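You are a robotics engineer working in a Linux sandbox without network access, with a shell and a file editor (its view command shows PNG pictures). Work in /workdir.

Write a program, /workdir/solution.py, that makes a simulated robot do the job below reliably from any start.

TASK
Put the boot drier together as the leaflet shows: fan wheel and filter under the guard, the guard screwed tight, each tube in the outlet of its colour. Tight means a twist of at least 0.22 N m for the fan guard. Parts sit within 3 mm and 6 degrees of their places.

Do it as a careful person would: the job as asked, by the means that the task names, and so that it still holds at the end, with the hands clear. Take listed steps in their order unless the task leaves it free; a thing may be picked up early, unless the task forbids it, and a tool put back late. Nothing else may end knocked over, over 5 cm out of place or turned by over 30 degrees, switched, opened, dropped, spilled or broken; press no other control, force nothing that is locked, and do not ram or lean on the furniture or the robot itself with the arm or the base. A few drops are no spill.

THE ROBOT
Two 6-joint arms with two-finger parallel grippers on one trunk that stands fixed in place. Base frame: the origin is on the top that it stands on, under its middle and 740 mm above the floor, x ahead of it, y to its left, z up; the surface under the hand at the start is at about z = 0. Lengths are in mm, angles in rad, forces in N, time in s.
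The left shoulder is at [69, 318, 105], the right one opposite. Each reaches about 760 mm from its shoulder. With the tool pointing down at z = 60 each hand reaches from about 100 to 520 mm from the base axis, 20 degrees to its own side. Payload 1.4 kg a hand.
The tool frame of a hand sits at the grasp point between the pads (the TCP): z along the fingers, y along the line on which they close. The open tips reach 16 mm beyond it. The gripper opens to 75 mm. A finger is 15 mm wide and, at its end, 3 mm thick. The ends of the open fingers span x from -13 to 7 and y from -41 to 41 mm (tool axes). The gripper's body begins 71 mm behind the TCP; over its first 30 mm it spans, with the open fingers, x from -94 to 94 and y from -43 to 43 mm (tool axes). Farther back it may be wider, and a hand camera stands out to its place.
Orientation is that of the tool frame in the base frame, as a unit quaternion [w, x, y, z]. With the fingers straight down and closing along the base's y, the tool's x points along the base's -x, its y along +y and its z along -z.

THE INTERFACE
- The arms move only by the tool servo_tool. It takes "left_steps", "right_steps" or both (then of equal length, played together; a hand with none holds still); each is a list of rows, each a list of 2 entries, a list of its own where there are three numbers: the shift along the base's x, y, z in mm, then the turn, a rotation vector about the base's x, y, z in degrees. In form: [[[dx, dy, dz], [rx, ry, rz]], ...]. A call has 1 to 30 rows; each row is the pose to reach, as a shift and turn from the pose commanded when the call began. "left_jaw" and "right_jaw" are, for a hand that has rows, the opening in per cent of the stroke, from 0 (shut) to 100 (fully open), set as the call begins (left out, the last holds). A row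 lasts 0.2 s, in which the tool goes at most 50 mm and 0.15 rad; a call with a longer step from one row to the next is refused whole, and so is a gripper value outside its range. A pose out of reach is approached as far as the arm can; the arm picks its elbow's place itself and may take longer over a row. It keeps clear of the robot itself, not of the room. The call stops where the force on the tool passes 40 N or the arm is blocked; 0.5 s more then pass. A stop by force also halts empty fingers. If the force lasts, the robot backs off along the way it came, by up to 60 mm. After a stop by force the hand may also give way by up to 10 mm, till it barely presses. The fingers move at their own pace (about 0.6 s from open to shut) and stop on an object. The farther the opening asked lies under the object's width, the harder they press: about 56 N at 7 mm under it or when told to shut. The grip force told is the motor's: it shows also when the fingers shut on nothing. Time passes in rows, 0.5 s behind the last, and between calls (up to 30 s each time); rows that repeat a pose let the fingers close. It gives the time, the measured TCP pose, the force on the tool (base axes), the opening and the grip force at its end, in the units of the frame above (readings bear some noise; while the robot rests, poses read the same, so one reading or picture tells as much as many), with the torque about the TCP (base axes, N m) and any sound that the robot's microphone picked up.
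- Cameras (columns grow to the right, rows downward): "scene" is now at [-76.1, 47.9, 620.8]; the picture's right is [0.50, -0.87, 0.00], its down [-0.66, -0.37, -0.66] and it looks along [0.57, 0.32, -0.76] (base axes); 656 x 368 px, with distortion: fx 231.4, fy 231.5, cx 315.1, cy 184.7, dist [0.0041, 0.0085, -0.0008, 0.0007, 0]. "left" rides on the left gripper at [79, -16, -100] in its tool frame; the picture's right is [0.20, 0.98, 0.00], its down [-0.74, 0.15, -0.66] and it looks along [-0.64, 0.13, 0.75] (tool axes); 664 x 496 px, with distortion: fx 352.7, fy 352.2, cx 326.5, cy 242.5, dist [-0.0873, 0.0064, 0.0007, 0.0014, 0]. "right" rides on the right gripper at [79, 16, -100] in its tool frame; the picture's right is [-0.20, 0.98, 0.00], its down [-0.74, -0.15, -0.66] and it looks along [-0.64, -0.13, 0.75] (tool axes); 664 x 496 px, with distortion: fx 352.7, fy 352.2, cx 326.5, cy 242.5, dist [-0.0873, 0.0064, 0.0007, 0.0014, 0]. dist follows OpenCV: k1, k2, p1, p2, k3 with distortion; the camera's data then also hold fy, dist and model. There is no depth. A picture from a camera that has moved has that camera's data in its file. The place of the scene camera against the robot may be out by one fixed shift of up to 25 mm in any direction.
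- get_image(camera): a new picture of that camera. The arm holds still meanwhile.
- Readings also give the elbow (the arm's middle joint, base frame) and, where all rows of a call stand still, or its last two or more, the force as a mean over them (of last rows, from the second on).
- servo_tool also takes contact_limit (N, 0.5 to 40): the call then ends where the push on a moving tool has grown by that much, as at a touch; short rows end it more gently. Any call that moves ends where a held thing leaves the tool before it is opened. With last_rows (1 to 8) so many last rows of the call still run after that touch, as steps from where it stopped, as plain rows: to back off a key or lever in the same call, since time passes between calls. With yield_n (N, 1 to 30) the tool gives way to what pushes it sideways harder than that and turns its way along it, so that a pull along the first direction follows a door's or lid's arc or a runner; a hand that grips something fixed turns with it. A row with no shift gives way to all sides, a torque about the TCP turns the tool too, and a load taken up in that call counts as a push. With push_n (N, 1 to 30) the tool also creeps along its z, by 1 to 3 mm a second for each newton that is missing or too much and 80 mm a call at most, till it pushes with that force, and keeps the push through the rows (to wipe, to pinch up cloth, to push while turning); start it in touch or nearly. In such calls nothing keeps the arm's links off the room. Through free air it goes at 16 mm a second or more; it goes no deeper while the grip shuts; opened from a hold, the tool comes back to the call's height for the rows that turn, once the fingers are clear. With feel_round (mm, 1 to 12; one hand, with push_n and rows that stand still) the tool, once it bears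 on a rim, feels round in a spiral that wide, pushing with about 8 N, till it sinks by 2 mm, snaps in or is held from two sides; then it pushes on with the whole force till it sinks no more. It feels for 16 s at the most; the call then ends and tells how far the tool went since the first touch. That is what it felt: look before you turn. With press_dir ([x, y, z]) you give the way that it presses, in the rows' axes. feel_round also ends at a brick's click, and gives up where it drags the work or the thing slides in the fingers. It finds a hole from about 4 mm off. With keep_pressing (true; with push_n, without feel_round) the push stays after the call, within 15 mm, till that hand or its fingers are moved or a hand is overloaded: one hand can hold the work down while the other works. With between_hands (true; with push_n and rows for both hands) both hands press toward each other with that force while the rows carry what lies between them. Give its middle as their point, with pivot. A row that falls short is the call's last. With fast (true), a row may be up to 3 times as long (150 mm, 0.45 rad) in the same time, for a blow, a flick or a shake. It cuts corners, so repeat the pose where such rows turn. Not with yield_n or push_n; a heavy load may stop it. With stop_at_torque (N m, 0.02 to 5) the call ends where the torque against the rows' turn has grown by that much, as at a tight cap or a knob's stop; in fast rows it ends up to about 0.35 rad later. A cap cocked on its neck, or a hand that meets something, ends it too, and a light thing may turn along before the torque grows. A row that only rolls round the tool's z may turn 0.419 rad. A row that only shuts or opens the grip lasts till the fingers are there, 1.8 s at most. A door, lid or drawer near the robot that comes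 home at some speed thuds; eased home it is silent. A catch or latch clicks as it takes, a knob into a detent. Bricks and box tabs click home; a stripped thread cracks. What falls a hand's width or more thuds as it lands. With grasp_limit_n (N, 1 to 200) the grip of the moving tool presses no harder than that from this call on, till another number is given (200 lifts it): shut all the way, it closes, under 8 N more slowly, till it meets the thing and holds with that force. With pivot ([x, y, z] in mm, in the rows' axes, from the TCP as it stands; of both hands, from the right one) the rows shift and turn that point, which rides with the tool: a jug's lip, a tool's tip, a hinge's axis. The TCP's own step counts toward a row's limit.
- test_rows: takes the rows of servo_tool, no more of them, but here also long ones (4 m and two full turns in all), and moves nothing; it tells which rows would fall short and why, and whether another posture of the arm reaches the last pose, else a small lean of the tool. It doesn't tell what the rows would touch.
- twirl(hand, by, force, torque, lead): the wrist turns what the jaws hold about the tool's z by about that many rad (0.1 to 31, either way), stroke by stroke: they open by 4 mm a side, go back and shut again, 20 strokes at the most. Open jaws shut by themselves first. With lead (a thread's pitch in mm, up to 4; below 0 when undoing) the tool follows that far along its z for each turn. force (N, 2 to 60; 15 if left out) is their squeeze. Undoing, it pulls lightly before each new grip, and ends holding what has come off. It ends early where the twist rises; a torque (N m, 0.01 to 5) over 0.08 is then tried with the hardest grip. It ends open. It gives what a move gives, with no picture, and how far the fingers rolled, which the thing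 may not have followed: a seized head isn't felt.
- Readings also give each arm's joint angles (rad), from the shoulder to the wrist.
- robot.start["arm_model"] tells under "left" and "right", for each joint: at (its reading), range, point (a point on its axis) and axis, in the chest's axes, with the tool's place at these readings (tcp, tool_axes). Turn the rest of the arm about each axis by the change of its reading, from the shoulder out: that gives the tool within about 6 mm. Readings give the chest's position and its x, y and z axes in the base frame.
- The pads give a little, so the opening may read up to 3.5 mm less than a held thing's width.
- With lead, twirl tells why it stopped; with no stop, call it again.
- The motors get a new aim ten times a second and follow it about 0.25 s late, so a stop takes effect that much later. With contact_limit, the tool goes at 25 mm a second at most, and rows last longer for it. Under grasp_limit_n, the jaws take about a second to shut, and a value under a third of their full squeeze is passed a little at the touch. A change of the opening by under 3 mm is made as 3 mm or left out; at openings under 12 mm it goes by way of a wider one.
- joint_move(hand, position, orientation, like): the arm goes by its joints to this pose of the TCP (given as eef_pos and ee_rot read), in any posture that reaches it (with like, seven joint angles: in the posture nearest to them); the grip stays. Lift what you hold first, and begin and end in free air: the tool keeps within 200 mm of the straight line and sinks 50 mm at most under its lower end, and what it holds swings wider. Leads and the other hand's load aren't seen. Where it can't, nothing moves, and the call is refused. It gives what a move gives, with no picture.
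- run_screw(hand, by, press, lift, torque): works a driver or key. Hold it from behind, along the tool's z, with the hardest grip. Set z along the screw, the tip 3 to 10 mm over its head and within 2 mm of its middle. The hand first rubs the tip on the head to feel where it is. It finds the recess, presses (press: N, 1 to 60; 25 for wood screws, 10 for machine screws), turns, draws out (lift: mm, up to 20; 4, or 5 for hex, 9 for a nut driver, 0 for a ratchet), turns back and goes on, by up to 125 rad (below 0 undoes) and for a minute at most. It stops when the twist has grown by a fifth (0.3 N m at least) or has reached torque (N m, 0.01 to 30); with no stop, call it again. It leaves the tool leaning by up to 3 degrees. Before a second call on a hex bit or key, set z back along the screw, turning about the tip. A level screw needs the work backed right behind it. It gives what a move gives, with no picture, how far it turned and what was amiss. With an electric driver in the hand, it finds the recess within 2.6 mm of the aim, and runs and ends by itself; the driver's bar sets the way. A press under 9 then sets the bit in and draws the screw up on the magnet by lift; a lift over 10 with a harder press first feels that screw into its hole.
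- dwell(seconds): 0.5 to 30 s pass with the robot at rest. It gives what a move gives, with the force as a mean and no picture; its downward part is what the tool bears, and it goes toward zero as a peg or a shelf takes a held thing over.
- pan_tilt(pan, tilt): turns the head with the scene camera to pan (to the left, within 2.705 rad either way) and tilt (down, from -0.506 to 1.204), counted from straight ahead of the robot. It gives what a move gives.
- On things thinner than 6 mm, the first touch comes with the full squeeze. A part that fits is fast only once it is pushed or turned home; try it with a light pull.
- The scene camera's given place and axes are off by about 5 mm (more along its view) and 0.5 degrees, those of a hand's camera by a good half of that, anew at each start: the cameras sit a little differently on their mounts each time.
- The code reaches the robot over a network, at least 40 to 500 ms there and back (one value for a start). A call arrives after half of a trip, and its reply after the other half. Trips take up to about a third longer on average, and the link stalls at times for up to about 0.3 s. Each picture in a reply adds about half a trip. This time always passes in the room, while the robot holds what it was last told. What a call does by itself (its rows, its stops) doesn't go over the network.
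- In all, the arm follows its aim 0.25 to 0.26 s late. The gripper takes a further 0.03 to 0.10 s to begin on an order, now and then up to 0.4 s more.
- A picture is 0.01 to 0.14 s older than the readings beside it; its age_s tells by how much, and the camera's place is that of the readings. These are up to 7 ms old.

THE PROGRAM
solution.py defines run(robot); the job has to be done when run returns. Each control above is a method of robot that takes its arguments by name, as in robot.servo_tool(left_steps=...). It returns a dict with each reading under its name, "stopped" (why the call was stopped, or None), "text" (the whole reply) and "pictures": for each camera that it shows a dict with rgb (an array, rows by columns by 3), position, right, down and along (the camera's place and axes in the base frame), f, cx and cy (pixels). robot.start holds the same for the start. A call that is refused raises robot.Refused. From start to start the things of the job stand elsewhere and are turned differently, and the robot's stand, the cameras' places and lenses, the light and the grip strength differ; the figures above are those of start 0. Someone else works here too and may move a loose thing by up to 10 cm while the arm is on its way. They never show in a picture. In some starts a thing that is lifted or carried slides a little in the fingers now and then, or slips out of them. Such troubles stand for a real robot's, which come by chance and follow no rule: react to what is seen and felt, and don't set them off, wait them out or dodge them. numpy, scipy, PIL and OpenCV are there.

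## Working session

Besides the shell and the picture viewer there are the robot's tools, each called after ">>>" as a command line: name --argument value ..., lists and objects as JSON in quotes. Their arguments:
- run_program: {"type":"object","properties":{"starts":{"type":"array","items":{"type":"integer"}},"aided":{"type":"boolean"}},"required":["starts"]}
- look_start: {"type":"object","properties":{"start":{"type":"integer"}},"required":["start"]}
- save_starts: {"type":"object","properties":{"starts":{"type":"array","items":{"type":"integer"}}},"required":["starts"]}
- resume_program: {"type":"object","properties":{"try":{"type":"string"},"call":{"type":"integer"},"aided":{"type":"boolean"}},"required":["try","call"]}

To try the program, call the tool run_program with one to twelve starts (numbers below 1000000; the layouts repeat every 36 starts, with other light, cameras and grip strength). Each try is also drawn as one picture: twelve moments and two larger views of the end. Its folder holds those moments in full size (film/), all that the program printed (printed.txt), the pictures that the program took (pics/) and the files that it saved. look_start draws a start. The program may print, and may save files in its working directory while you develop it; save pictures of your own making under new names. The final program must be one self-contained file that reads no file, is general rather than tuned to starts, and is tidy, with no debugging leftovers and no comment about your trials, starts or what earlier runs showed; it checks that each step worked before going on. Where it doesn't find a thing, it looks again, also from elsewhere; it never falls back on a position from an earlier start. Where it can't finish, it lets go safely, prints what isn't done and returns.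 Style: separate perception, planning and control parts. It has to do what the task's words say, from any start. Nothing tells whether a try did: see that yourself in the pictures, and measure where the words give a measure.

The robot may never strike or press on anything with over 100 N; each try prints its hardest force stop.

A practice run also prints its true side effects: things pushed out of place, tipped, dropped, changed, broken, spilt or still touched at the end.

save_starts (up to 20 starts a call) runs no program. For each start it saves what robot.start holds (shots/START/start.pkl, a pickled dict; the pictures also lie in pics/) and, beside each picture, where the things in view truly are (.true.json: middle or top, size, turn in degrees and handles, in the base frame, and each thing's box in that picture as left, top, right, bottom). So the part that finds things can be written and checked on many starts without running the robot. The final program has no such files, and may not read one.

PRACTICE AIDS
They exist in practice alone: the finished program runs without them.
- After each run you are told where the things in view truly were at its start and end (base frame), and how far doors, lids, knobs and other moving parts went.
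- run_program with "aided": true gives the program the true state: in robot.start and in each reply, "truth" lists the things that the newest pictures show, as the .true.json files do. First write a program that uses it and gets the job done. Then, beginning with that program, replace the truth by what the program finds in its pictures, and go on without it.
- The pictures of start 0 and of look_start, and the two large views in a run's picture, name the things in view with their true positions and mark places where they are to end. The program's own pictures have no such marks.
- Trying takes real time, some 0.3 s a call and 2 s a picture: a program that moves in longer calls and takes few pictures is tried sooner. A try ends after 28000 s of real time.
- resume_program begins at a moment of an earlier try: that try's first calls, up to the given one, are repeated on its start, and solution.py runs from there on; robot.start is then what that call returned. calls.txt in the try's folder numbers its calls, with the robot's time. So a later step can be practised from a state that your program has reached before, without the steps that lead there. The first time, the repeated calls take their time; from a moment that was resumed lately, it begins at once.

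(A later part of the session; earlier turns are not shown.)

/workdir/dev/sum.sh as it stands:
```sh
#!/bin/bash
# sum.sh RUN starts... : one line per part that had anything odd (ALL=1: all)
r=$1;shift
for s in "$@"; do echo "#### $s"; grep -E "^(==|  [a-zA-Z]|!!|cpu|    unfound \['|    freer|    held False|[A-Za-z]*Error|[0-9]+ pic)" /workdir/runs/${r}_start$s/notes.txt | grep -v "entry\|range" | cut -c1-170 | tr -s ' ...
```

>>> run_program --starts '[70,43,85,121,63,61,57,48,36,37,38,39]' --aided true

```text
start 70: the program ran to its end; ended at 763 s after 431 calls; force stops 0; side effects: none; picture: runs/023_start70/film.png
truly, at the start (base frame, mm): fan wheel middle [484.0, -336.0, 10.0], turned 113.0 degrees; air filter middle [354.0, -259.0, 6.0], turned 142.0 degrees; charcoal pot middle [497.0, -424.0, 15.0], turned 121.0 degrees; charcoal pot middle [389.0, -168.0, 15.0], turned 155.0 degrees; glove tube middle [570.0, -618.0, 45.0], turned 149.0 degrees; glove nozzle middle [244.0, -49.0, 42.0], turned 100.0 degrees; boot tube middle [528.0, -686.0, 60.0], turned 149.0 degrees; boot nozzle middle [166.0, -63.0, 37.0], turned 100.0 degrees; boot tube middle [468.0, -650.0, 60.0], turned 149.0 degrees; boot nozzle middle [153.0, 6.0, 37.0], turned 100.0 degrees; glove tube middle [510.0, -581.0, 45.0], turned 149.0 degrees; glove nozzle middle [232.0, 20.0, 42.0], turned 100.0 degrees; fan guard middle [459.0, -245.0, 10.0], turned 136.0 degrees; leaflet middle [105.0, -603.0, 133.0], turned 139.0 degrees; blower base middle [304.0, -361.0, 35.0], turned 135.0 degrees; tube board middle [519.0, -634.0, 11.0], turned 149.0 degrees
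truly, at the end (base frame, mm): air filter middle [304.0, -360.0, 72.0], turned 110.0 degrees; charcoal pot middle [251.0, -261.0, 60.0], turned 154.0 degrees; charcoal pot middle [404.0, -414.0, 60.0], turned 117.0 degrees; glove tube middle [187.0, -280.0, 80.0], turned -134.0 degrees; glove nozzle middle [186.0, -281.0, 135.0], turned 55.0 degrees; boot tube middle [232.0, -325.0, 95.0], turned -126.0 degrees; boot nozzle middle [231.0, -324.0, 160.0], turned 35.0 degrees; boot tube middle [340.0, -433.0, 95.0], turned 164.0 degrees; boot nozzle middle [341.0, -434.0, 160.0], turned 5.0 degrees; glove nozzle middle [384.0, -478.0, 135.0], turned 15.0 degrees; fan guard middle [304.0, -361.0, 71.0], turned 97.0 degrees; blower base middle [304.0, -361.0, 35.0], turned 135.0 degrees; nozzle holder middle [199.0, -22.0, 11.0], turned 100.0 degrees; leaflet middle [105.0, -603.0, 133.0], turned 139.0 degrees
calls 432 mishaps {}

start 43: the program ran to its end; ended at 706 s after 425 calls; force stops 0; side effects: none; picture: runs/023_start43/film.png
truly, at the start (base frame, mm): fan wheel middle [217.0, -98.0, 10.0], turned -38.0 degrees; air filter middle [289.0, -225.0, 6.0], turned -40.0 degrees; charcoal pot middle [194.0, -200.0, 15.0], turned -85.0 degrees; charcoal pot middle [422.0, -293.0, 15.0], turned -19.0 degrees; glove tube middle [96.0, 36.0, 45.0], turned -36.0 degrees; glove nozzle middle [611.0, -403.0, 42.0], turned -7.0 degrees; boot tube middle [143.0, 100.0, 60.0], turned -36.0 degrees; boot nozzle middle [621.0, -323.0, 37.0], turned -7.0 degrees; boot tube middle [200.0, 59.0, 60.0], turned -36.0 degrees; boot nozzle middle [691.0, -332.0, 37.0], turned -7.0 degrees; glove tube middle [152.0, -6.0, 45.0], turned -36.0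 degrees; glove nozzle middle [681.0, -411.0, 42.0], turned -7.0 degrees; fan guard middle [351.0, -314.0, 10.0], turned -34.0 degrees; blower base middle [403.0, -134.0, 35.0], turned -45.0 degrees; nozzle holder middle [651.0, -367.0, 11.0], turned -7.0 degrees; tube board middle [148.0, 47.0, 11.0], turned -36.0 degrees
truly, at the end (base frame, mm): air filter middle [404.0, -134.0, 72.0], turned -36.0 degrees; charcoal pot middle [456.0, -234.0, 60.0], turned -89.0 degrees; charcoal pot middle [303.0, -82.0, 60.0], turned -1.0 degrees; glove tube middle [323.0, -17.0, 80.0], turned -75.0 degrees; glove nozzle middle [323.0, -17.0, 135.0], turned 44.0 degrees; boot tube middle [367.0, -62.0, 95.0], turned -76.0 degrees; boot nozzle middle [367.0, -61.0, 160.0], turned 35.0 degrees; boot tube middle [476.0, -170.0, 95.0], turned -85.0 degrees; boot nozzle middle [477.0, -170.0, 160.0], turned 15.0 degrees; glove tube middle [520.0, -215.0, 80.0], turned -102.0 degrees; glove nozzle middle [520.0, -215.0, 135.0], turned 15.0 degrees; fan guard middle [403.0, -134.0, 71.0], turned -14.0 degrees; blower base middle [403.0, -134.0, 35.0], turned -45.0 degrees; tube board middle [148.0, 47.0, 11.0], turned -36.0 degrees; leaflet middle [698.0, -4.0, 133.0], turned -39.0 degrees
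calls 426 mishaps {}

start 85: the program ran to its end; ended at 803 s after 469 calls; force stops 1, the hardest at 40 N; side effects: none; picture: runs/023_start85/film.png
truly, at the start (base frame, mm): fan wheel middle [402.0, 382.0, 10.0], turned -159.0 degrees; air filter middle [370.0, 280.0, 6.0], turned -131.0 degrees; charcoal pot middle [567.0, 403.0, 15.0], turned -146.0 degrees; charcoal pot middle [296.0, 307.0, 15.0], turned -163.0 degrees; glove tube middle [774.0, 444.0, 45.0], turned -155.0 degrees; glove nozzle middle [148.0, 81.0, 42.0], turned -123.0 degrees; boot tube middle [808.0, 371.0, 60.0], turned -155.0 degrees; boot nozzle middle [215.0, 37.0, 37.0], turned -123.0 degrees; boot tube middle [744.0, 342.0, 60.0], turned -155.0 degrees; boot nozzle middle [176.0, -21.0, 37.0], turned -123.0 degrees; glove tube middle [710.0, 414.0, 45.0], turned -155.0 degrees; glove nozzle middle [109.0, 23.0, 42.0], turned -123.0 degrees; fan guard middle [293.0, 217.0, 10.0], turned -128.0 degrees; nozzle holder middle [162.0, 30.0, 11.0], turned -123.0 degrees; leaflet middle [701.0, 31.0, 133.0], turned -137.0 degrees
truly, at the end (base frame, mm): air filter middle [467.0, 198.0, 72.0], turned -145.0 degrees; charcoal pot middle [367.0, 145.0, 60.0], turned 174.0 degrees; charcoal pot middle [520.0, 298.0, 60.0], turned -164.0 degrees; glove tube middle [385.0, 81.0, 80.0], turned 153.0 degrees; glove nozzle middle [385.0, 81.0, 135.0], turned -85.0 degrees; boot tube middle [430.0, 126.0, 95.0], turned -171.0 degrees; boot nozzle middle [430.0, 126.0, 160.0], turned -85.0 degrees; boot tube middle [540.0, 234.0, 95.0], turned -155.0 degrees; boot nozzle middle [539.0, 234.0, 160.0], turned -45.0 degrees; glove tube middle [583.0, 279.0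, 80.0], turned -171.0 degrees; glove nozzle middle [583.0, 279.0, 135.0], turned -37.0 degrees; fan guard middle [467.0, 198.0, 71.0], turned -135.0 degrees; blower base middle [467.0, 198.0, 35.0], turned -135.0 degrees; nozzle holder middle [162.0, 30.0, 11.0], turned -123.0 degrees; leaflet middle [701.0, 31.0, 133.0], turned -137.0 degrees
calls 470 mishaps {'charcoal pot is not where it was': 1, 'ped in row 5 (left hand): the force on the too': 1}

start 121: the program ran to its end; ended at 820 s after 491 calls; force stops 4, the hardest at 40 N; side effects: none; picture: runs/023_start121/film.png
truly, at the start (base frame, mm): fan wheel middle [402.0, 382.0, 10.0], turned -159.0 degrees; air filter middle [370.0, 280.0, 6.0], turned -131.0 degrees; charcoal pot middle [567.0, 403.0, 15.0], turned -146.0 degrees; charcoal pot middle [296.0, 307.0, 15.0], turned -163.0 degrees; glove tube middle [774.0, 444.0, 45.0], turned -155.0 degrees; glove nozzle middle [148.0, 81.0, 42.0], turned -123.0 degrees; boot tube middle [808.0, 371.0, 60.0], turned -155.0 degrees; boot nozzle middle [215.0, 37.0, 37.0], turned -123.0 degrees; boot tube middle [744.0, 342.0, 60.0], turned -155.0 degrees; boot nozzle middle [176.0, -21.0, 37.0], turned -123.0 degrees; glove tube middle [710.0, 414.0, 45.0], turned -155.0 degrees; glove nozzle middle [109.0, 23.0, 42.0], turned -123.0 degrees; fan guard middle [293.0, 217.0, 10.0], turned -128.0 degrees; nozzle holder middle [162.0, 30.0, 11.0], turned -123.0 degrees; leaflet middle [701.0, 31.0, 133.0], turned -137.0 degrees
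truly, at the end (base frame, mm): air filter middle [467.0, 198.0, 72.0], turned -144.0 degrees; charcoal pot middle [367.0, 145.0, 60.0], turned 171.0 degrees; charcoal pot middle [520.0, 298.0, 60.0], turned -162.0 degrees; glove tube middle [385.0, 81.0, 80.0], turned 153.0 degrees; glove nozzle middle [385.0, 81.0, 135.0], turned -85.0 degrees; boot tube middle [431.0, 125.0, 95.0], turned 178.0 degrees; boot nozzle middle [431.0, 125.0, 160.0], turned -85.0 degrees; boot tube middle [540.0, 234.0, 95.0], turned -157.0 degrees; boot nozzle middle [540.0, 234.0, 160.0], turned -45.0 degrees; glove tube middle [584.0, 279.0, 80.0], turned -171.0 degrees; glove nozzle middle [584.0, 279.0, 135.0], turned -36.0 degrees; fan guard middle [467.0, 198.0, 71.0], turned -134.0 degrees; blower base middle [467.0, 198.0, 35.0], turned -135.0 degrees; nozzle holder middle [162.0, 30.0, 11.0], turned -123.0 degrees; leaflet middle [701.0, 31.0, 133.0], turned -137.0 degrees
calls 492 mishaps {'ped in row 18 (left hand): the force on the to': 1, 'glove tube stays on the rim': 1, 'ped in row 2 (left hand): the force on the too': 2, 'ped in row 4 (left hand): the force on the too': 1}

start 63: the program ran to its end; ended at 755 s after 451 calls; force stops 0; side effects: none; picture: runs/023_start63/film.png
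truly, at the start (base frame, mm): fan wheel middle [244.0, -264.0, 10.0], turned -75.0 degrees; air filter middle [335.0, -298.0, 6.0], turned -24.0 degrees; charcoal pot middle [184.0, -207.0, 15.0], turned -11.0 degrees; charcoal pot middle [554.0, -358.0, 15.0], turned -60.0 degrees; glove tube middle [77.0, -90.0, 45.0], turned -40.0 degrees; glove nozzle middle [650.0, -380.0, 42.0], turned -80.0 degrees; boot tube middle [129.0, -28.0, 60.0], turned -40.0 degrees; boot nozzle middle [729.0, -366.0, 37.0], turned -80.0 degrees; boot tube middle [182.0, -73.0, 60.0], turned -40.0 degrees; boot nozzle middle [741.0, -435.0, 37.0], turned -80.0 degrees; glove tube middle [131.0, -135.0, 45.0], turned -40.0 degrees; glove nozzle middle [662.0, -449.0, 42.0], turned -80.0 degrees; fan guard middle [369.0, -395.0, 10.0], turned -61.0 degrees; leaflet middle [563.0, 36.0, 133.0], turned -42.0 degrees
truly, at the end (base frame, mm): air filter middle [403.0, -205.0, 72.0], turned -10.0 degrees; charcoal pot middle [456.0, -305.0, 60.0], turned -17.0 degrees; charcoal pot middle [303.0, -152.0, 60.0], turned -20.0 degrees; glove tube middle [322.0, -87.0, 80.0], turned -77.0 degrees; glove nozzle middle [322.0, -87.0, 135.0], turned -25.0 degrees; boot tube middle [367.0, -132.0, 95.0], turned -83.0 degrees; boot nozzle middle [367.0, -132.0, 160.0], turned -55.0 degrees; boot tube middle [477.0, -241.0, 95.0], turned -85.0 degrees; boot nozzle middle [477.0, -241.0, 160.0], turned -65.0 degrees; glove tube middle [521.0, -286.0, 80.0], turned -96.0 degrees; glove nozzle middle [521.0, -286.0, 135.0], turned -64.0 degrees; fan guard middle [403.0, -205.0, 71.0], turned -45.0 degrees; leaflet middle [563.0, 36.0, 133.0], turned -42.0 degrees; blower base middle [403.0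, -205.0, 35.0], turned -45.0 degrees; tube board middle [130.0, -82.0, 11.0], turned -40.0 degrees
calls 452 mishaps {}

start 61: the program ran to its end; ended at 759 s after 447 calls; force stops 0; side effects: none; picture: runs/023_start61/film.png
truly, at the start (base frame, mm): fan wheel middle [222.0, -203.0, 10.0], turned -66.0 degrees; air filter middle [321.0, -293.0, 6.0], turned -34.0 degrees; charcoal pot middle [267.0, -38.0, 15.0], turned -38.0 degrees; charcoal pot middle [483.0, -425.0, 15.0], turned -66.0 degrees; glove tube middle [156.0, 70.0, 45.0], turned -35.0 degrees; glove nozzle middle [648.0, -388.0, 42.0], turned -47.0 degrees; boot tube middle [201.0, 136.0, 60.0], turned -35.0 degrees; boot nozzle middle [706.0, -334.0, 37.0], turned -47.0 degrees; boot tube middle [259.0, 96.0, 60.0], turned -35.0 degrees; boot nozzle middle [754.0, -386.0, 37.0], turned -47.0 degrees; glove tube middle [213.0, 30.0, 45.0], turned -35.0 degrees; fan guard middle [365.0, -362.0, 10.0], turned -47.0 degrees; blower base middle [403.0, -205.0, 35.0], turned -45.0 degrees; tube board middle [207.0, 83.0, 11.0], turned -35.0 degrees; leaflet middle [600.0, 69.0, 133.0], turned -42.0 degrees; nozzle holder middle [701.0, -387.0, 11.0], turned -47.0 degrees
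truly, at the end (base frame, mm): air filter middle [403.0, -205.0, 72.0], turned -17.0 degrees; charcoal pot middle [303.0, -152.0, 60.0], turned -57.0 degrees; charcoal pot middle [456.0, -305.0, 60.0], turned -43.0 degrees; glove tube middle [520.0, -286.0, 80.0], turned -106.0 degrees; glove nozzle middle [323.0, -87.0, 135.0], turned -5.0 degrees; boot tube middle [476.0, -241.0, 95.0], turned -103.0 degrees; boot nozzle middle [368.0, -132.0, 160.0], turned -45.0 degrees; boot tube middle [368.0, -132.0, 95.0], turned -75.0 degrees; boot nozzle middle [476.0, -241.0, 160.0], turned -37.0 degrees; glove tube middle [323.0, -87.0, 80.0], turned -52.0 degrees; glove nozzle middle [520.0, -285.0, 135.0], turned -34.0 degrees; fan guard middle [403.0, -205.0, 71.0], turned -34.0 degrees; tube board middle [207.0, 83.0, 11.0], turned -35.0 degrees; leaflet middle [600.0, 69.0, 133.0], turned -42.0 degrees; blower base middle [403.0, -205.0, 35.0], turned -45.0 degrees
calls 448 mishaps {}

start 57: the program ran to its end; ended at 704 s after 447 calls; force stops 0; side effects: none; picture: runs/023_start57/film.png
truly, at the start (base frame, mm): fan wheel middle [528.0, -293.0, 10.0], turned 140.0 degrees; air filter middle [481.0, -199.0, 6.0], turned 155.0 degrees; charcoal pot middle [611.0, -225.0, 15.0], turned 162.0 degrees; charcoal pot middle [383.0, -68.0, 15.0], turned 137.0 degrees; glove tube middle [622.0, -522.0, 45.0], turned 159.0 degrees; glove nozzle middle [226.0, -36.0, 42.0], turned 148.0 degrees; boot tube middle [594.0, -597.0, 60.0], turned 159.0 degrees; boot nozzle middle [183.0, -104.0, 37.0], turned 148.0 degrees; boot tube middle [528.0, -572.0, 60.0], turned 159.0 degrees; boot nozzle middle [124.0, -66.0, 37.0], turned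 148.0 degrees; glove tube middle [556.0, -498.0, 45.0], turned 159.0 degrees; glove nozzle middle [167.0, 1.0, 42.0], turned 148.0 degrees; fan guard middle [437.0, -101.0, 10.0], turned 130.0 degrees; blower base middle [375.0, -290.0, 35.0], turned 135.0 degrees; leaflet middle [253.0, -561.0, 133.0], turned 137.0 degrees; tube board middle [575.0, -547.0, 11.0], turned 159.0 degrees
truly, at the end (base frame, mm): charcoal pot middle [322.0, -190.0, 60.0], turned 177.0 degrees; charcoal pot middle [475.0, -343.0, 60.0], turned 98.0 degrees; glove tube middle [257.0, -209.0, 80.0], turned -94.0 degrees; glove nozzle middle [455.0, -408.0, 135.0], turned 75.0 degrees; boot tube middle [302.0, -254.0, 95.0], turned -108.0 degrees; boot nozzle middle [302.0, -254.0, 160.0], turned 105.0 degrees; boot tube middle [410.0, -363.0, 95.0], turned -177.0 degrees; boot nozzle middle [410.0, -363.0, 160.0], turned 45.0 degrees; glove tube middle [455.0, -408.0, 80.0], turned 171.0 degrees; glove nozzle middle [257.0, -210.0, 135.0], turned 94.0 degrees; fan guard middle [375.0, -290.0, 71.0], turned 94.0 degrees; blower base middle [375.0, -290.0, 35.0], turned 135.0 degrees; leaflet middle [253.0, -561.0, 133.0], turned 137.0 degrees; nozzle holder middle [175.0, -52.0, 11.0], turned 148.0 degrees
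calls 448 mishaps {}

start 48: the program ran to its end; ended at 694 s after 434 calls; force stops 0; side effects: none; picture: runs/023_start48/film.png
truly, at the start (base frame, mm): fan wheel middle [226.0, -200.0, 10.0], turned -43.0 degrees; air filter middle [334.0, -299.0, 6.0], turned -60.0 degrees; charcoal pot middle [195.0, -146.0, 15.0], turned -27.0 degrees; charcoal pot middle [388.0, -338.0, 15.0], turned -70.0 degrees; glove tube middle [149.0, 40.0, 45.0], turned -25.0 degrees; glove nozzle middle [596.0, -412.0, 42.0], turned -79.0 degrees; boot tube middle [182.0, 113.0, 60.0], turned -25.0 degrees; boot nozzle middle [674.0, -396.0, 37.0], turned -79.0 degrees; boot tube middle [246.0, 84.0, 60.0], turned -25.0 degrees; boot nozzle middle [688.0, -465.0, 37.0], turned -79.0 degrees; glove tube middle [212.0, 11.0, 45.0], turned -25.0 degrees; glove nozzle middle [610.0, -480.0, 42.0], turned -79.0 degrees; fan guard middle [261.0, -343.0, 10.0], turned -38.0 degrees; tube board middle [197.0, 62.0, 11.0], turned -25.0 degrees; leaflet middle [540.0, 58.0, 133.0], turned -55.0 degrees
truly, at the end (base frame, mm): air filter middle [403.0, -204.0, 72.0], turned -39.0 degrees; charcoal pot middle [456.0, -305.0, 60.0], turned -76.0 degrees; charcoal pot middle [303.0, -152.0, 60.0], turned -41.0 degrees; glove tube middle [322.0, -88.0, 80.0], turned -64.0 degrees; glove nozzle middle [323.0, -88.0, 135.0], turned -35.0 degrees; boot tube middle [476.0, -241.0, 95.0], turned -97.0 degrees; boot nozzle middle [368.0, -132.0, 160.0], turned -35.0 degrees; boot tube middle [367.0, -132.0, 95.0], turned -66.0 degrees; boot nozzle middle [476.0, -241.0, 160.0], turned -55.0 degrees; glove tube middle [520.0, -285.0, 80.0], turned -81.0 degrees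; glove nozzle middle [520.0, -285.0, 135.0], turned -55.0 degrees; fan guard middle [403.0, -205.0, 71.0], turned -19.0 degrees; tube board middle [197.0, 62.0, 11.0], turned -25.0 degrees; blower base middle [403.0, -205.0, 35.0], turned -45.0 degrees; leaflet middle [540.0, 58.0, 133.0], turned -55.0 degrees
calls 435 mishaps {}

start 36: the program ran to its end; ended at 827 s after 442 calls; force stops 0; side effects: none; picture: runs/023_start36/film.png
truly, at the start (base frame, mm): fan wheel middle [381.0, 386.0, 10.0], turned -122.0 degrees; air filter middle [333.0, 331.0, 6.0], turned -120.0 degrees; charcoal pot middle [343.0, 433.0, 15.0], turned -97.0 degrees; charcoal pot middle [234.0, 355.0, 15.0], turned -172.0 degrees; glove tube middle [547.0, 583.0, 45.0], turned -95.0 degrees; glove nozzle middle [265.0, 28.0, 42.0], turned -115.0 degrees; boot tube middle [626.0, 576.0, 60.0], turned -95.0 degrees; boot nozzle middle [337.0, -6.0, 37.0], turned -115.0 degrees; boot tube middle [620.0, 506.0, 60.0], turned -95.0 degrees; boot nozzle middle [307.0, -69.0, 37.0], turned -115.0 degrees; glove tube middle [541.0, 513.0, 45.0], turned -95.0 degrees; glove nozzle middle [235.0, -35.0, 42.0], turned -115.0 degrees; fan guard middle [257.0, 274.0, 10.0], turned -127.0 degrees; nozzle holder middle [286.0, -21.0, 11.0], turned -115.0 degrees; tube board middle [583.0, 544.0, 11.0], turned -95.0 degrees
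truly, at the end (base frame, mm): air filter middle [432.0, 233.0, 72.0], turned -145.0 degrees; charcoal pot middle [484.0, 333.0, 60.0], turned -117.0 degrees; charcoal pot middle [331.0, 180.0, 60.0], turned 146.0 degrees; glove tube middle [351.0, 116.0, 80.0], turned -154.0 degrees; glove nozzle middle [548.0, 314.0, 135.0], turned -56.0 degrees; boot tube middle [395.0, 161.0, 95.0], turned -143.0 degrees; boot nozzle middle [395.0, 161.0, 160.0], turned -95.0 degrees; boot tube middle [504.0, 270.0, 95.0], turned -116.0 degrees; boot nozzle middle [504.0, 270.0, 160.0], turned -55.0 degrees; glove tube middle [549.0, 314.0, 80.0], turned -115.0 degrees; glove nozzle middle [351.0, 116.0, 135.0], turned -85.0 degrees; fan guard middle [431.0, 233.0, 71.0], turned -142.0 degrees; nozzle holder middle [285.0, -21.0, 11.0], turned -115.0 degrees; blower base middle [431.0, 233.0, 35.0], turned -135.0 degrees
calls 443 mishaps {}

start 37: the program ran to its end; ended at 762 s after 450 calls; force stops 0; side effects: none; picture: runs/023_start37/film.png
truly, at the start (base frame, mm): fan wheel middle [443.0, 409.0, 10.0], turned -123.0 degrees; air filter middle [339.0, 338.0, 6.0], turned -129.0 degrees; charcoal pot middle [398.0, 440.0, 15.0], turned -135.0 degrees; charcoal pot middle [192.0, 238.0, 15.0], turned -145.0 degrees; glove tube middle [575.0, 586.0, 45.0], turned -131.0 degrees; glove nozzle middle [221.0, 74.0, 42.0], turned -136.0 degrees; boot tube middle [636.0, 534.0, 60.0], turned -131.0 degrees; boot nozzle middle [277.0, 17.0, 37.0], turned -136.0 degrees; boot tube middle [591.0, 481.0, 60.0], turned -131.0 degrees; boot nozzle middle [227.0, -32.0, 37.0], turned -136.0 degrees; glove tube middle [530.0, 533.0, 45.0], turned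 -131.0 degrees; glove nozzle middle [171.0, 25.0, 42.0], turned -136.0 degrees; fan guard middle [293.0, 253.0, 10.0], turned -144.0 degrees; leaflet middle [621.0, -17.0, 133.0], turned -137.0 degrees; nozzle holder middle [224.0, 21.0, 11.0], turned -136.0 degrees; tube board middle [583.0, 533.0, 11.0], turned -131.0 degrees
truly, at the end (base frame, mm): air filter middle [432.0, 233.0, 72.0], turned -144.0 degrees; charcoal pot middle [485.0, 333.0, 60.0], turned -154.0 degrees; charcoal pot middle [332.0, 180.0, 60.0], turned 172.0 degrees; glove tube middle [351.0, 116.0, 80.0], turned 164.0 degrees; glove nozzle middle [548.0, 314.0, 135.0], turned -75.0 degrees; boot tube middle [395.0, 161.0, 95.0], turned -171.0 degrees; boot nozzle middle [395.0, 161.0, 160.0], turned -94.0 degrees; boot tube middle [504.0, 270.0, 95.0], turned -154.0 degrees; boot nozzle middle [504.0, 270.0, 160.0], turned -55.0 degrees; glove tube middle [549.0, 314.0, 80.0], turned -156.0 degrees; glove nozzle middle [350.0, 116.0, 135.0], turned -105.0 degrees; fan guard middle [432.0, 233.0, 71.0], turned -128.0 degrees; blower base middle [432.0, 233.0, 35.0], turned -135.0 degrees; leaflet middle [621.0, -17.0, 133.0], turned -137.0 degrees; nozzle holder middle [224.0, 21.0, 11.0], turned -136.0 degrees
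calls 451 mishaps {}

start 38: the program ran to its end; ended at 832 s after 461 calls; force stops 0; side effects: none; picture: runs/023_start38/film.png
truly, at the start (base frame, mm): fan wheel middle [426.0, 390.0, 10.0], turned -126.0 degrees; air filter middle [338.0, 345.0, 6.0], turned -143.0 degrees; charcoal pot middle [405.0, 482.0, 15.0], turned -112.0 degrees; charcoal pot middle [212.0, 330.0, 15.0], turned -149.0 degrees; glove tube middle [598.0, 551.0, 45.0], turned -109.0 degrees; glove nozzle middle [155.0, 149.0, 42.0], turned -130.0 degrees; boot tube middle [674.0, 525.0, 60.0], turned -109.0 degrees; boot nozzle middle [217.0, 97.0, 37.0], turned -130.0 degrees; boot tube middle [650.0, 459.0, 60.0], turned -109.0 degrees; boot nozzle middle [172.0, 44.0, 37.0], turned -130.0 degrees; glove tube middle [575.0, 485.0, 45.0], turned -109.0 degrees; glove nozzle middle [110.0, 95.0, 42.0], turned -130.0 degrees; fan guard middle [279.0, 243.0, 10.0], turned -138.0 degrees
truly, at the end (base frame, mm): air filter middle [432.0, 234.0, 72.0], turned -171.0 degrees; charcoal pot middle [485.0, 333.0, 60.0], turned -132.0 degrees; charcoal pot middle [332.0, 180.0, 60.0], turned 155.0 degrees; glove tube middle [351.0, 117.0, 80.0], turned -171.0 degrees; glove nozzle middle [351.0, 117.0, 135.0], turned -125.0 degrees; boot tube middle [395.0, 161.0, 95.0], turned -155.0 degrees; boot nozzle middle [395.0, 161.0, 160.0], turned -106.0 degrees; boot tube middle [505.0, 270.0, 95.0], turned -127.0 degrees; boot nozzle middle [505.0, 270.0, 160.0], turned -55.0 degrees; glove tube middle [549.0, 314.0, 80.0], turned -127.0 degrees; glove nozzle middle [549.0, 314.0, 135.0], turned -56.0 degrees; fan guard middle [432.0, 233.0, 71.0], turned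 -133.0 degrees; blower base middle [432.0, 233.0, 35.0], turned -135.0 degrees; nozzle holder middle [163.0, 96.0, 11.0], turned -130.0 degrees
calls 462 mishaps {'charcoal pot stays on the rim': 1}

start 39: the program ran to its end; ended at 803 s after 441 calls; force stops 0; side effects: none; picture: runs/023_start39/film.png
truly, at the start (base frame, mm): fan wheel middle [428.0, 429.0, 10.0], turned -139.0 degrees; air filter middle [325.0, 331.0, 6.0], turned -136.0 degrees; charcoal pot middle [490.0, 477.0, 15.0], turned -114.0 degrees; charcoal pot middle [209.0, 134.0, 15.0], turned -129.0 degrees; glove tube middle [623.0, 504.0, 45.0], turned -127.0 degrees; glove nozzle middle [273.0, 66.0, 42.0], turned -128.0 degrees; boot tube middle [687.0, 455.0, 60.0], turned -127.0 degrees; boot nozzle middle [336.0, 16.0, 37.0], turned -128.0 degrees; boot tube middle [645.0, 400.0, 60.0], turned -127.0 degrees; boot nozzle middle [292.0, -39.0, 37.0], turned -128.0 degrees; glove tube middle [581.0, 448.0, 45.0], turned -127.0 degrees; glove nozzle middle [229.0, 11.0, 42.0], turned -128.0 degrees; fan guard middle [265.0, 280.0, 10.0], turned -150.0 degrees; nozzle holder middle [283.0, 13.0, 11.0], turned -128.0 degrees; leaflet middle [605.0, -15.0, 133.0], turned -122.0 degrees
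truly, at the end (base frame, mm): air filter middle [432.0, 233.0, 72.0], turned -153.0 degrees; charcoal pot middle [485.0, 333.0, 60.0], turned -130.0 degrees; charcoal pot middle [332.0, 181.0, 60.0], turned -110.0 degrees; glove tube middle [351.0, 116.0, 80.0], turned 176.0 degrees; glove nozzle middle [549.0, 314.0, 135.0], turned -75.0 degrees; boot tube middle [395.0, 161.0, 95.0], turned -168.0 degrees; boot nozzle middle [395.0, 161.0, 160.0], turned -105.0 degrees; boot tube middle [504.0, 270.0, 95.0], turned -145.0 degrees; boot nozzle middle [504.0, 270.0, 160.0], turned -56.0 degrees; glove tube middle [548.0, 314.0, 80.0], turned -135.0 degrees; glove nozzle middle [351.0, 116.0, 135.0], turned -106.0 degrees; fan guard middle [432.0, 233.0, 71.0], turned -174.0 degrees; blower base middle [432.0, 233.0, 35.0], turned -135.0 degrees; nozzle holder middle [283.0, 14.0, 11.0], turned -128.0 degrees; leaflet middle [605.0, -15.0, 133.0], turned -122.0 degrees
calls 442 mishaps {}
```

```bash
cd /workdir; dev/sum.sh 023 70 43 85 121 63 61 57 48 36 37 38 39 | sed 's/bearings shift/B/;s/blba[^l]*//;s/ tubo.*//;s/@[0-9]*== fan guard cost//;s/ h [0-9.]*;/;/' | cut -c1-520
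```

```text
#### 70
 B[0.5 0.8] le[-18. -2.]-0
 1.24 tilt 10.00; sw 4.44; pr 3.33 T2.7 1; pr 0.92 T0.7 0; placed [-0.2 -0.2 1.8] 0.77 T0.8 0; wound 12.91 [0.04, 0.34, 0.75, 0.77] 0.13; tightened True [0. -0.2 -4.1] 0.37 T-5.2 0;
@341== glove nozzle cost 1.43 tilt 15.00; sw 9.13; pr 0.64 T-0.5 0; UNCHECKED; placed [0. 0. 0.] 0.19 T-0.5 0;
@386== boot nozzle cost 0.61 tilt 20.00; sw 8.95; pr -0.68 T-1.4 0; placed [-0.2 0.1 0.3] 0.50 T-1.5 0; UNCHECKED;cpu 57.71;
#### 43
 B[-0.7 -0.1] le[-5. 8.]-2
 1.26 tilt 10.00; sw 4.63; pr 1.78 T0.6 0; placed [0.3 0.4 0.9] 0.94 T0.6 0; wound 12.91 [0.06, 0.29, 0.64, 0.7] 0.11;@167 freer True 2.40 2.82;@169 freer False 2.37 2.77; tightened True [-0.2 0.1 -6.9] 1.78 T-5.4 0;
@311== glove nozzle cost 0.51 tilt 30.00;@318 freer True 1.57 1.78;@320 freer False 1.57 1.82; sw 3.99; pr 0.57 T0.1 1; placed [0.2 0.2 1.2] 0.43 T0.1 0;
#### 85
 B[2.4 3.3] le[-7. -12.]-1
 1.26 tilt 10.00; sw 0.54; pr 0.40 T0.5 0; placed [-0.5 0.4 1. ] 0.94 T0.5 0; wound 12.93 [0.37, 0.35, 0.83, 1.04] 0.15; tightened True [-0.1 0.2 -5.4] 1.41 T-5.5 0;
@194== charcoal pot cost 0.81 tilt 20.00;@197!! MISHAP the charcoal pot is not where it was; found [565.1 472.2 0.5] [0. -0. 1.];
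@259== glove tube cost 0.85 tilt 65.00;@276 freer True 0.60 1.00;@278 freer False 0.60 1.00; sw 12.12; pr 0.56 T0.1 1; placed [0.5 -1. -1.5] 2.04 T0.1 0;
@321== boot tube cost 1.19 tilt 70.00;@328!! MISHAP stopped in row 5 (left hand): the force on the tool passed its limit at 40 N (the readings are from after the stop); the commanded pose is now the measured one;@339 held False [0. 0. 0.] [0. 0. 0.]; sw 18.18; pr 7.40 T10.1 8; pr 6.80 T9.1 9; placed [0.2 -0.1 1.3] 0.28 T0.1 0;
#### 121
 B[-0.7 3.4] le[2. -7.]-0
 1.30 tilt 10.00; sw 11.71; STIRRED 5.21 T3.6 2; pr 4.68 T3.6 1; pr 4.61 T3.6 1; placed [-0.4 0.2 1.3] 0.86 T0.6 0; wound 12.84 [0.51, 0.47, 0.62, 0.82] 0.15; tightened True [-0.1 -0.2 -9.5] 1.29 T-5.4 0;
@224== glove tube cost 0.57 tilt 50.00; sw 4.61; pr 0.96 T0.1 0;@250 freer True 0 0;@252 freer False 0 0; placed [0.6 0.6 0.8] 0.92 T0.1 0;
@255== glove tube cost 1.27 tilt 65.00;@255!! MISHAP stopped in row 18 (left hand): the force on the tool passed its limit at 40 N (the readings are from after the stop); the commanded pose is now the measured one;
@255== glove tube cost 1.27 tilt 65.00;@261 freer True 0 0; sw 21.38; STIRRED 21.17 T20.1 2;@282!! MISHAP the glove tube stays on the rim; sw 19.67; STIRRED 16.94 T16.1 1; pr 2.78 T1.1 2; pr 4.01 T3.1 3; placed [0.3 -0.9 -2.6] 1.65 T0.1 0;
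@327== boot tube cost 1.60 tilt 70.00;@334 freer True 0 0.74;@336 freer False 0.59 1.00;@336!! MISHAP stopped in row 2 (left hand): the force on the tool passed its limit at 40 N (the readings are from after the stop); the commanded pose is now the measured one;@336!! MISHAP stopped in row 2 (left hand): the force on the tool passed its limit at 40 N (the readings are from after the stop); the commanded pose is now the measured one;@336!! MISHAP stopped in row 4 (left hand): the force on the tool passed its limit a
#### 63
@22 freer False 2.22 2.44; B[-1.4 0.6] le[0. 2.]-2
 1.24 tilt 10.00; sw 4.29; pr 3.87 T2.5 0; pr 3.38 T2.5 1; placed [-0. -0. 1.5] 0.68 T0.5 0; wound 12.91 [0.06, 0.28, 0.61, 0.8] 0.13; tightened True [0.1 0.1 -4.7] 0.42 T-5.5 0;
#### 61
 B[1. -0.3] le[7. 2.]-1
 1.22 tilt 10.00; sw 3.31; pr 3.15 T2.7 0; pr 3.17 T2.7 1; placed [0.3 0.2 1.2] 0.73 T0.7 0; wound 12.91 [0.08, 0.1, 0.6, 0.56] 0.14; tightened True [-0.1 -0.1 -7.8] 1.40 T-5.3 0;
@404== boot nozzle cost 1.52 tilt 60.00; sw 0.87; pr 0.17 T-0.6 0; placed [0.4 0.2 0.7] 0.64 T-0.6 0;@432 freer True 3.60 4.07;@434 freer False 3.58 4.14;cpu 48.36;
#### 57
 B[-1.1 -0.3] le[9. -14.]-3
 1.24 tilt 10.00; sw 3.70; pr 1.71 T0.8 0; placed [-0. -0.4 2. ] 0.54 T0.8 0; wound 13.01 [0.58, 0.5, 0.55, 0.67] 0.13; tightened True [0.1 -0.1 -3.9] 0.55 T-5.2 0;
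@204== charcoal pot cost 0.91 tilt 25.00; sw 4.01; pr 2.51 T1.4 1; pr 2.42 T1.4 1;@232 freer True 4.11 4.38;@234 freer False 4.09 4.35; placed [0.6 -0.1 2.2] 0.91 T0.4 0;
#### 48
 B[-0.5 -0.3] le[-5. 7.]-6
 1.23 tilt 10.00; sw 2.66; pr 1.47 T0.7 0; placed [0.3 0.1 1.1] 0.85 T0.7 0; wound 12.91 [0.04, 0.16, 0.71, 0.93] 0.15; tightened True [0. -0.1 -4.5] 0.30 T-5.3 0;
#### 36
 B[-0.8 1.2] le[-27. -18.]1
@25== fan wheel cost 0.51 tilt 20.00; sw 16.13; STIRRED 6.90 T6.1 1; pr 1.02 T0.1 0; placed [-0.5 0.3 -0.2] 0.90 T0.1 0;
 1.26 tilt 10.00; sw 4.58; pr 2.16 T0.6 0; placed [-0.6 0.3 1.4] 0.86 T0.6 0; wound 12.91 [0.08, 0.35, 0.8, 0.87] 0.13; tightened True [-0.2 -0. -4.6] 0.27 T-5.4 0;
#### 37
@10 freer False 2.53 3.41; B[-2.2 1.3] le[-2. -14.]-0
 1.36 tilt 10.00; sw 4.04; pr 3.88 T2.7 0; pr 3.75 T2.7 1; placed [-0.6 0.3 1. ] 1.18 T0.7 0; wound 12.93 [0.15, 0.51, 0.63, 0.73] 0.12; tightened True [-0.2 0. -4.9] 0.90 T-5.3 0;
#### 38
 B[-0.6 0.2] le[-14. -10.]1
 1.35 tilt 10.00; sw 4.29; pr 4.03 T3.7 0; pr 3.63 T2.7 0; placed [-0.6 0.5 0.9] 0.93 T0.7 0; wound 12.98 [0.46, 0.49, 0.58, 0.7] 0.12; tightened True [0. 0.3 -6.8] 2.58 T-5.3 0;
@206== charcoal pot cost 0.95 tilt 0.00; sw 14.31; STIRRED 14.40 T12.2 1;@220!! MISHAP the charcoal pot stays on the rim; sw 3.67; pr 2.87 T0.2 1; pr 2.78 T0.2 1; placed [-0. 0.4 1.2] 0.66 T0.2 0;
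@293== boot tube cost 0.47 tilt 45.00; sw 9.13; pr 1.53 T0.2 0;@319 freer True 3.96 4.27; placed [0. -0.3 1.7] 0.21 T0.2 0;
#### 39
 B[0.3 1.1] le[-4. -3.]0
 1.26 tilt 10.00; sw 4.25; pr 1.52 T0.7 0; placed [-0.5 0.1 0.9] 1.15 T0.7 0; wound 12.91 [0.09, 0.23, 0.92, 0.85] 0.14; tightened True [-0.2 -0. -4.8] 1.06 T-5.3 0;
```

```bash
cd /workdir && ls && wc -l src/*.py && cat build.py && cat dev/sum.sh
```

```text
build.py
dev
lst.py
mont.py
pics
runs
shots
solution.py
src
src_012
src_020
start0
   156 src/10_geometry.py
   179 src/20_solids.py
   128 src/25_things.py
   104 src/27_body.py
   186 src/30_view.py
   114 src/33_search.py
   277 src/35_track.py
   264 src/40_world.py
   316 src/50_plan.py
   121 src/60_control.py
   468 src/70_job.py
  2313 total
import glob,sys
src=''.join(open(f).read() for f in sorted(glob.glob('/workdir/src/[1-8]*.py')))
if 'final' in sys.argv: src=''.join(l for l in src.splitlines(True) if '# DEV' not in l)
else:
    for f in sys.argv[1:]: src+='\n'+open(f).read()
    src+=open('/workdir/dev/hook.py').read()
compile(src,'solution.py','exec');open('/workdir/solution.py','w').write(src);print(len(src.splitlines()),'lines')
#!/bin/bash
# sum.sh RUN starts... : one line per part that had anything odd (ALL=1: all)
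r=$1;shift
for s in "$@"; do echo "#### $s"; grep -E "^(==|  [a-zA-Z]|!!|cpu|    unfound \['|    freer|    held False|[A-Za-z]*Error|[0-9]+ pic)" /workdir/runs/${r}_start$s/notes.txt | grep -v "entry\|range" | cut -c1-170 | tr -s ' ' | sed 's/\[ /[/g;s/ T\[[^ ]* [^ ]* \([^]]*\)\]/ T\1/' | awk '/^[0-9]+ pic/{n=$1;next} /^==/{printf "\n@%s",n} /^!!|freer|held F/{printf "@%s",n} {printf "%s;",$0}' | if [ -z "$ALL" ]; then grep -E "bearings|!!|STIR|freer|held F|wound|Error|recheck|UNCH"; else cat; fi; done
```

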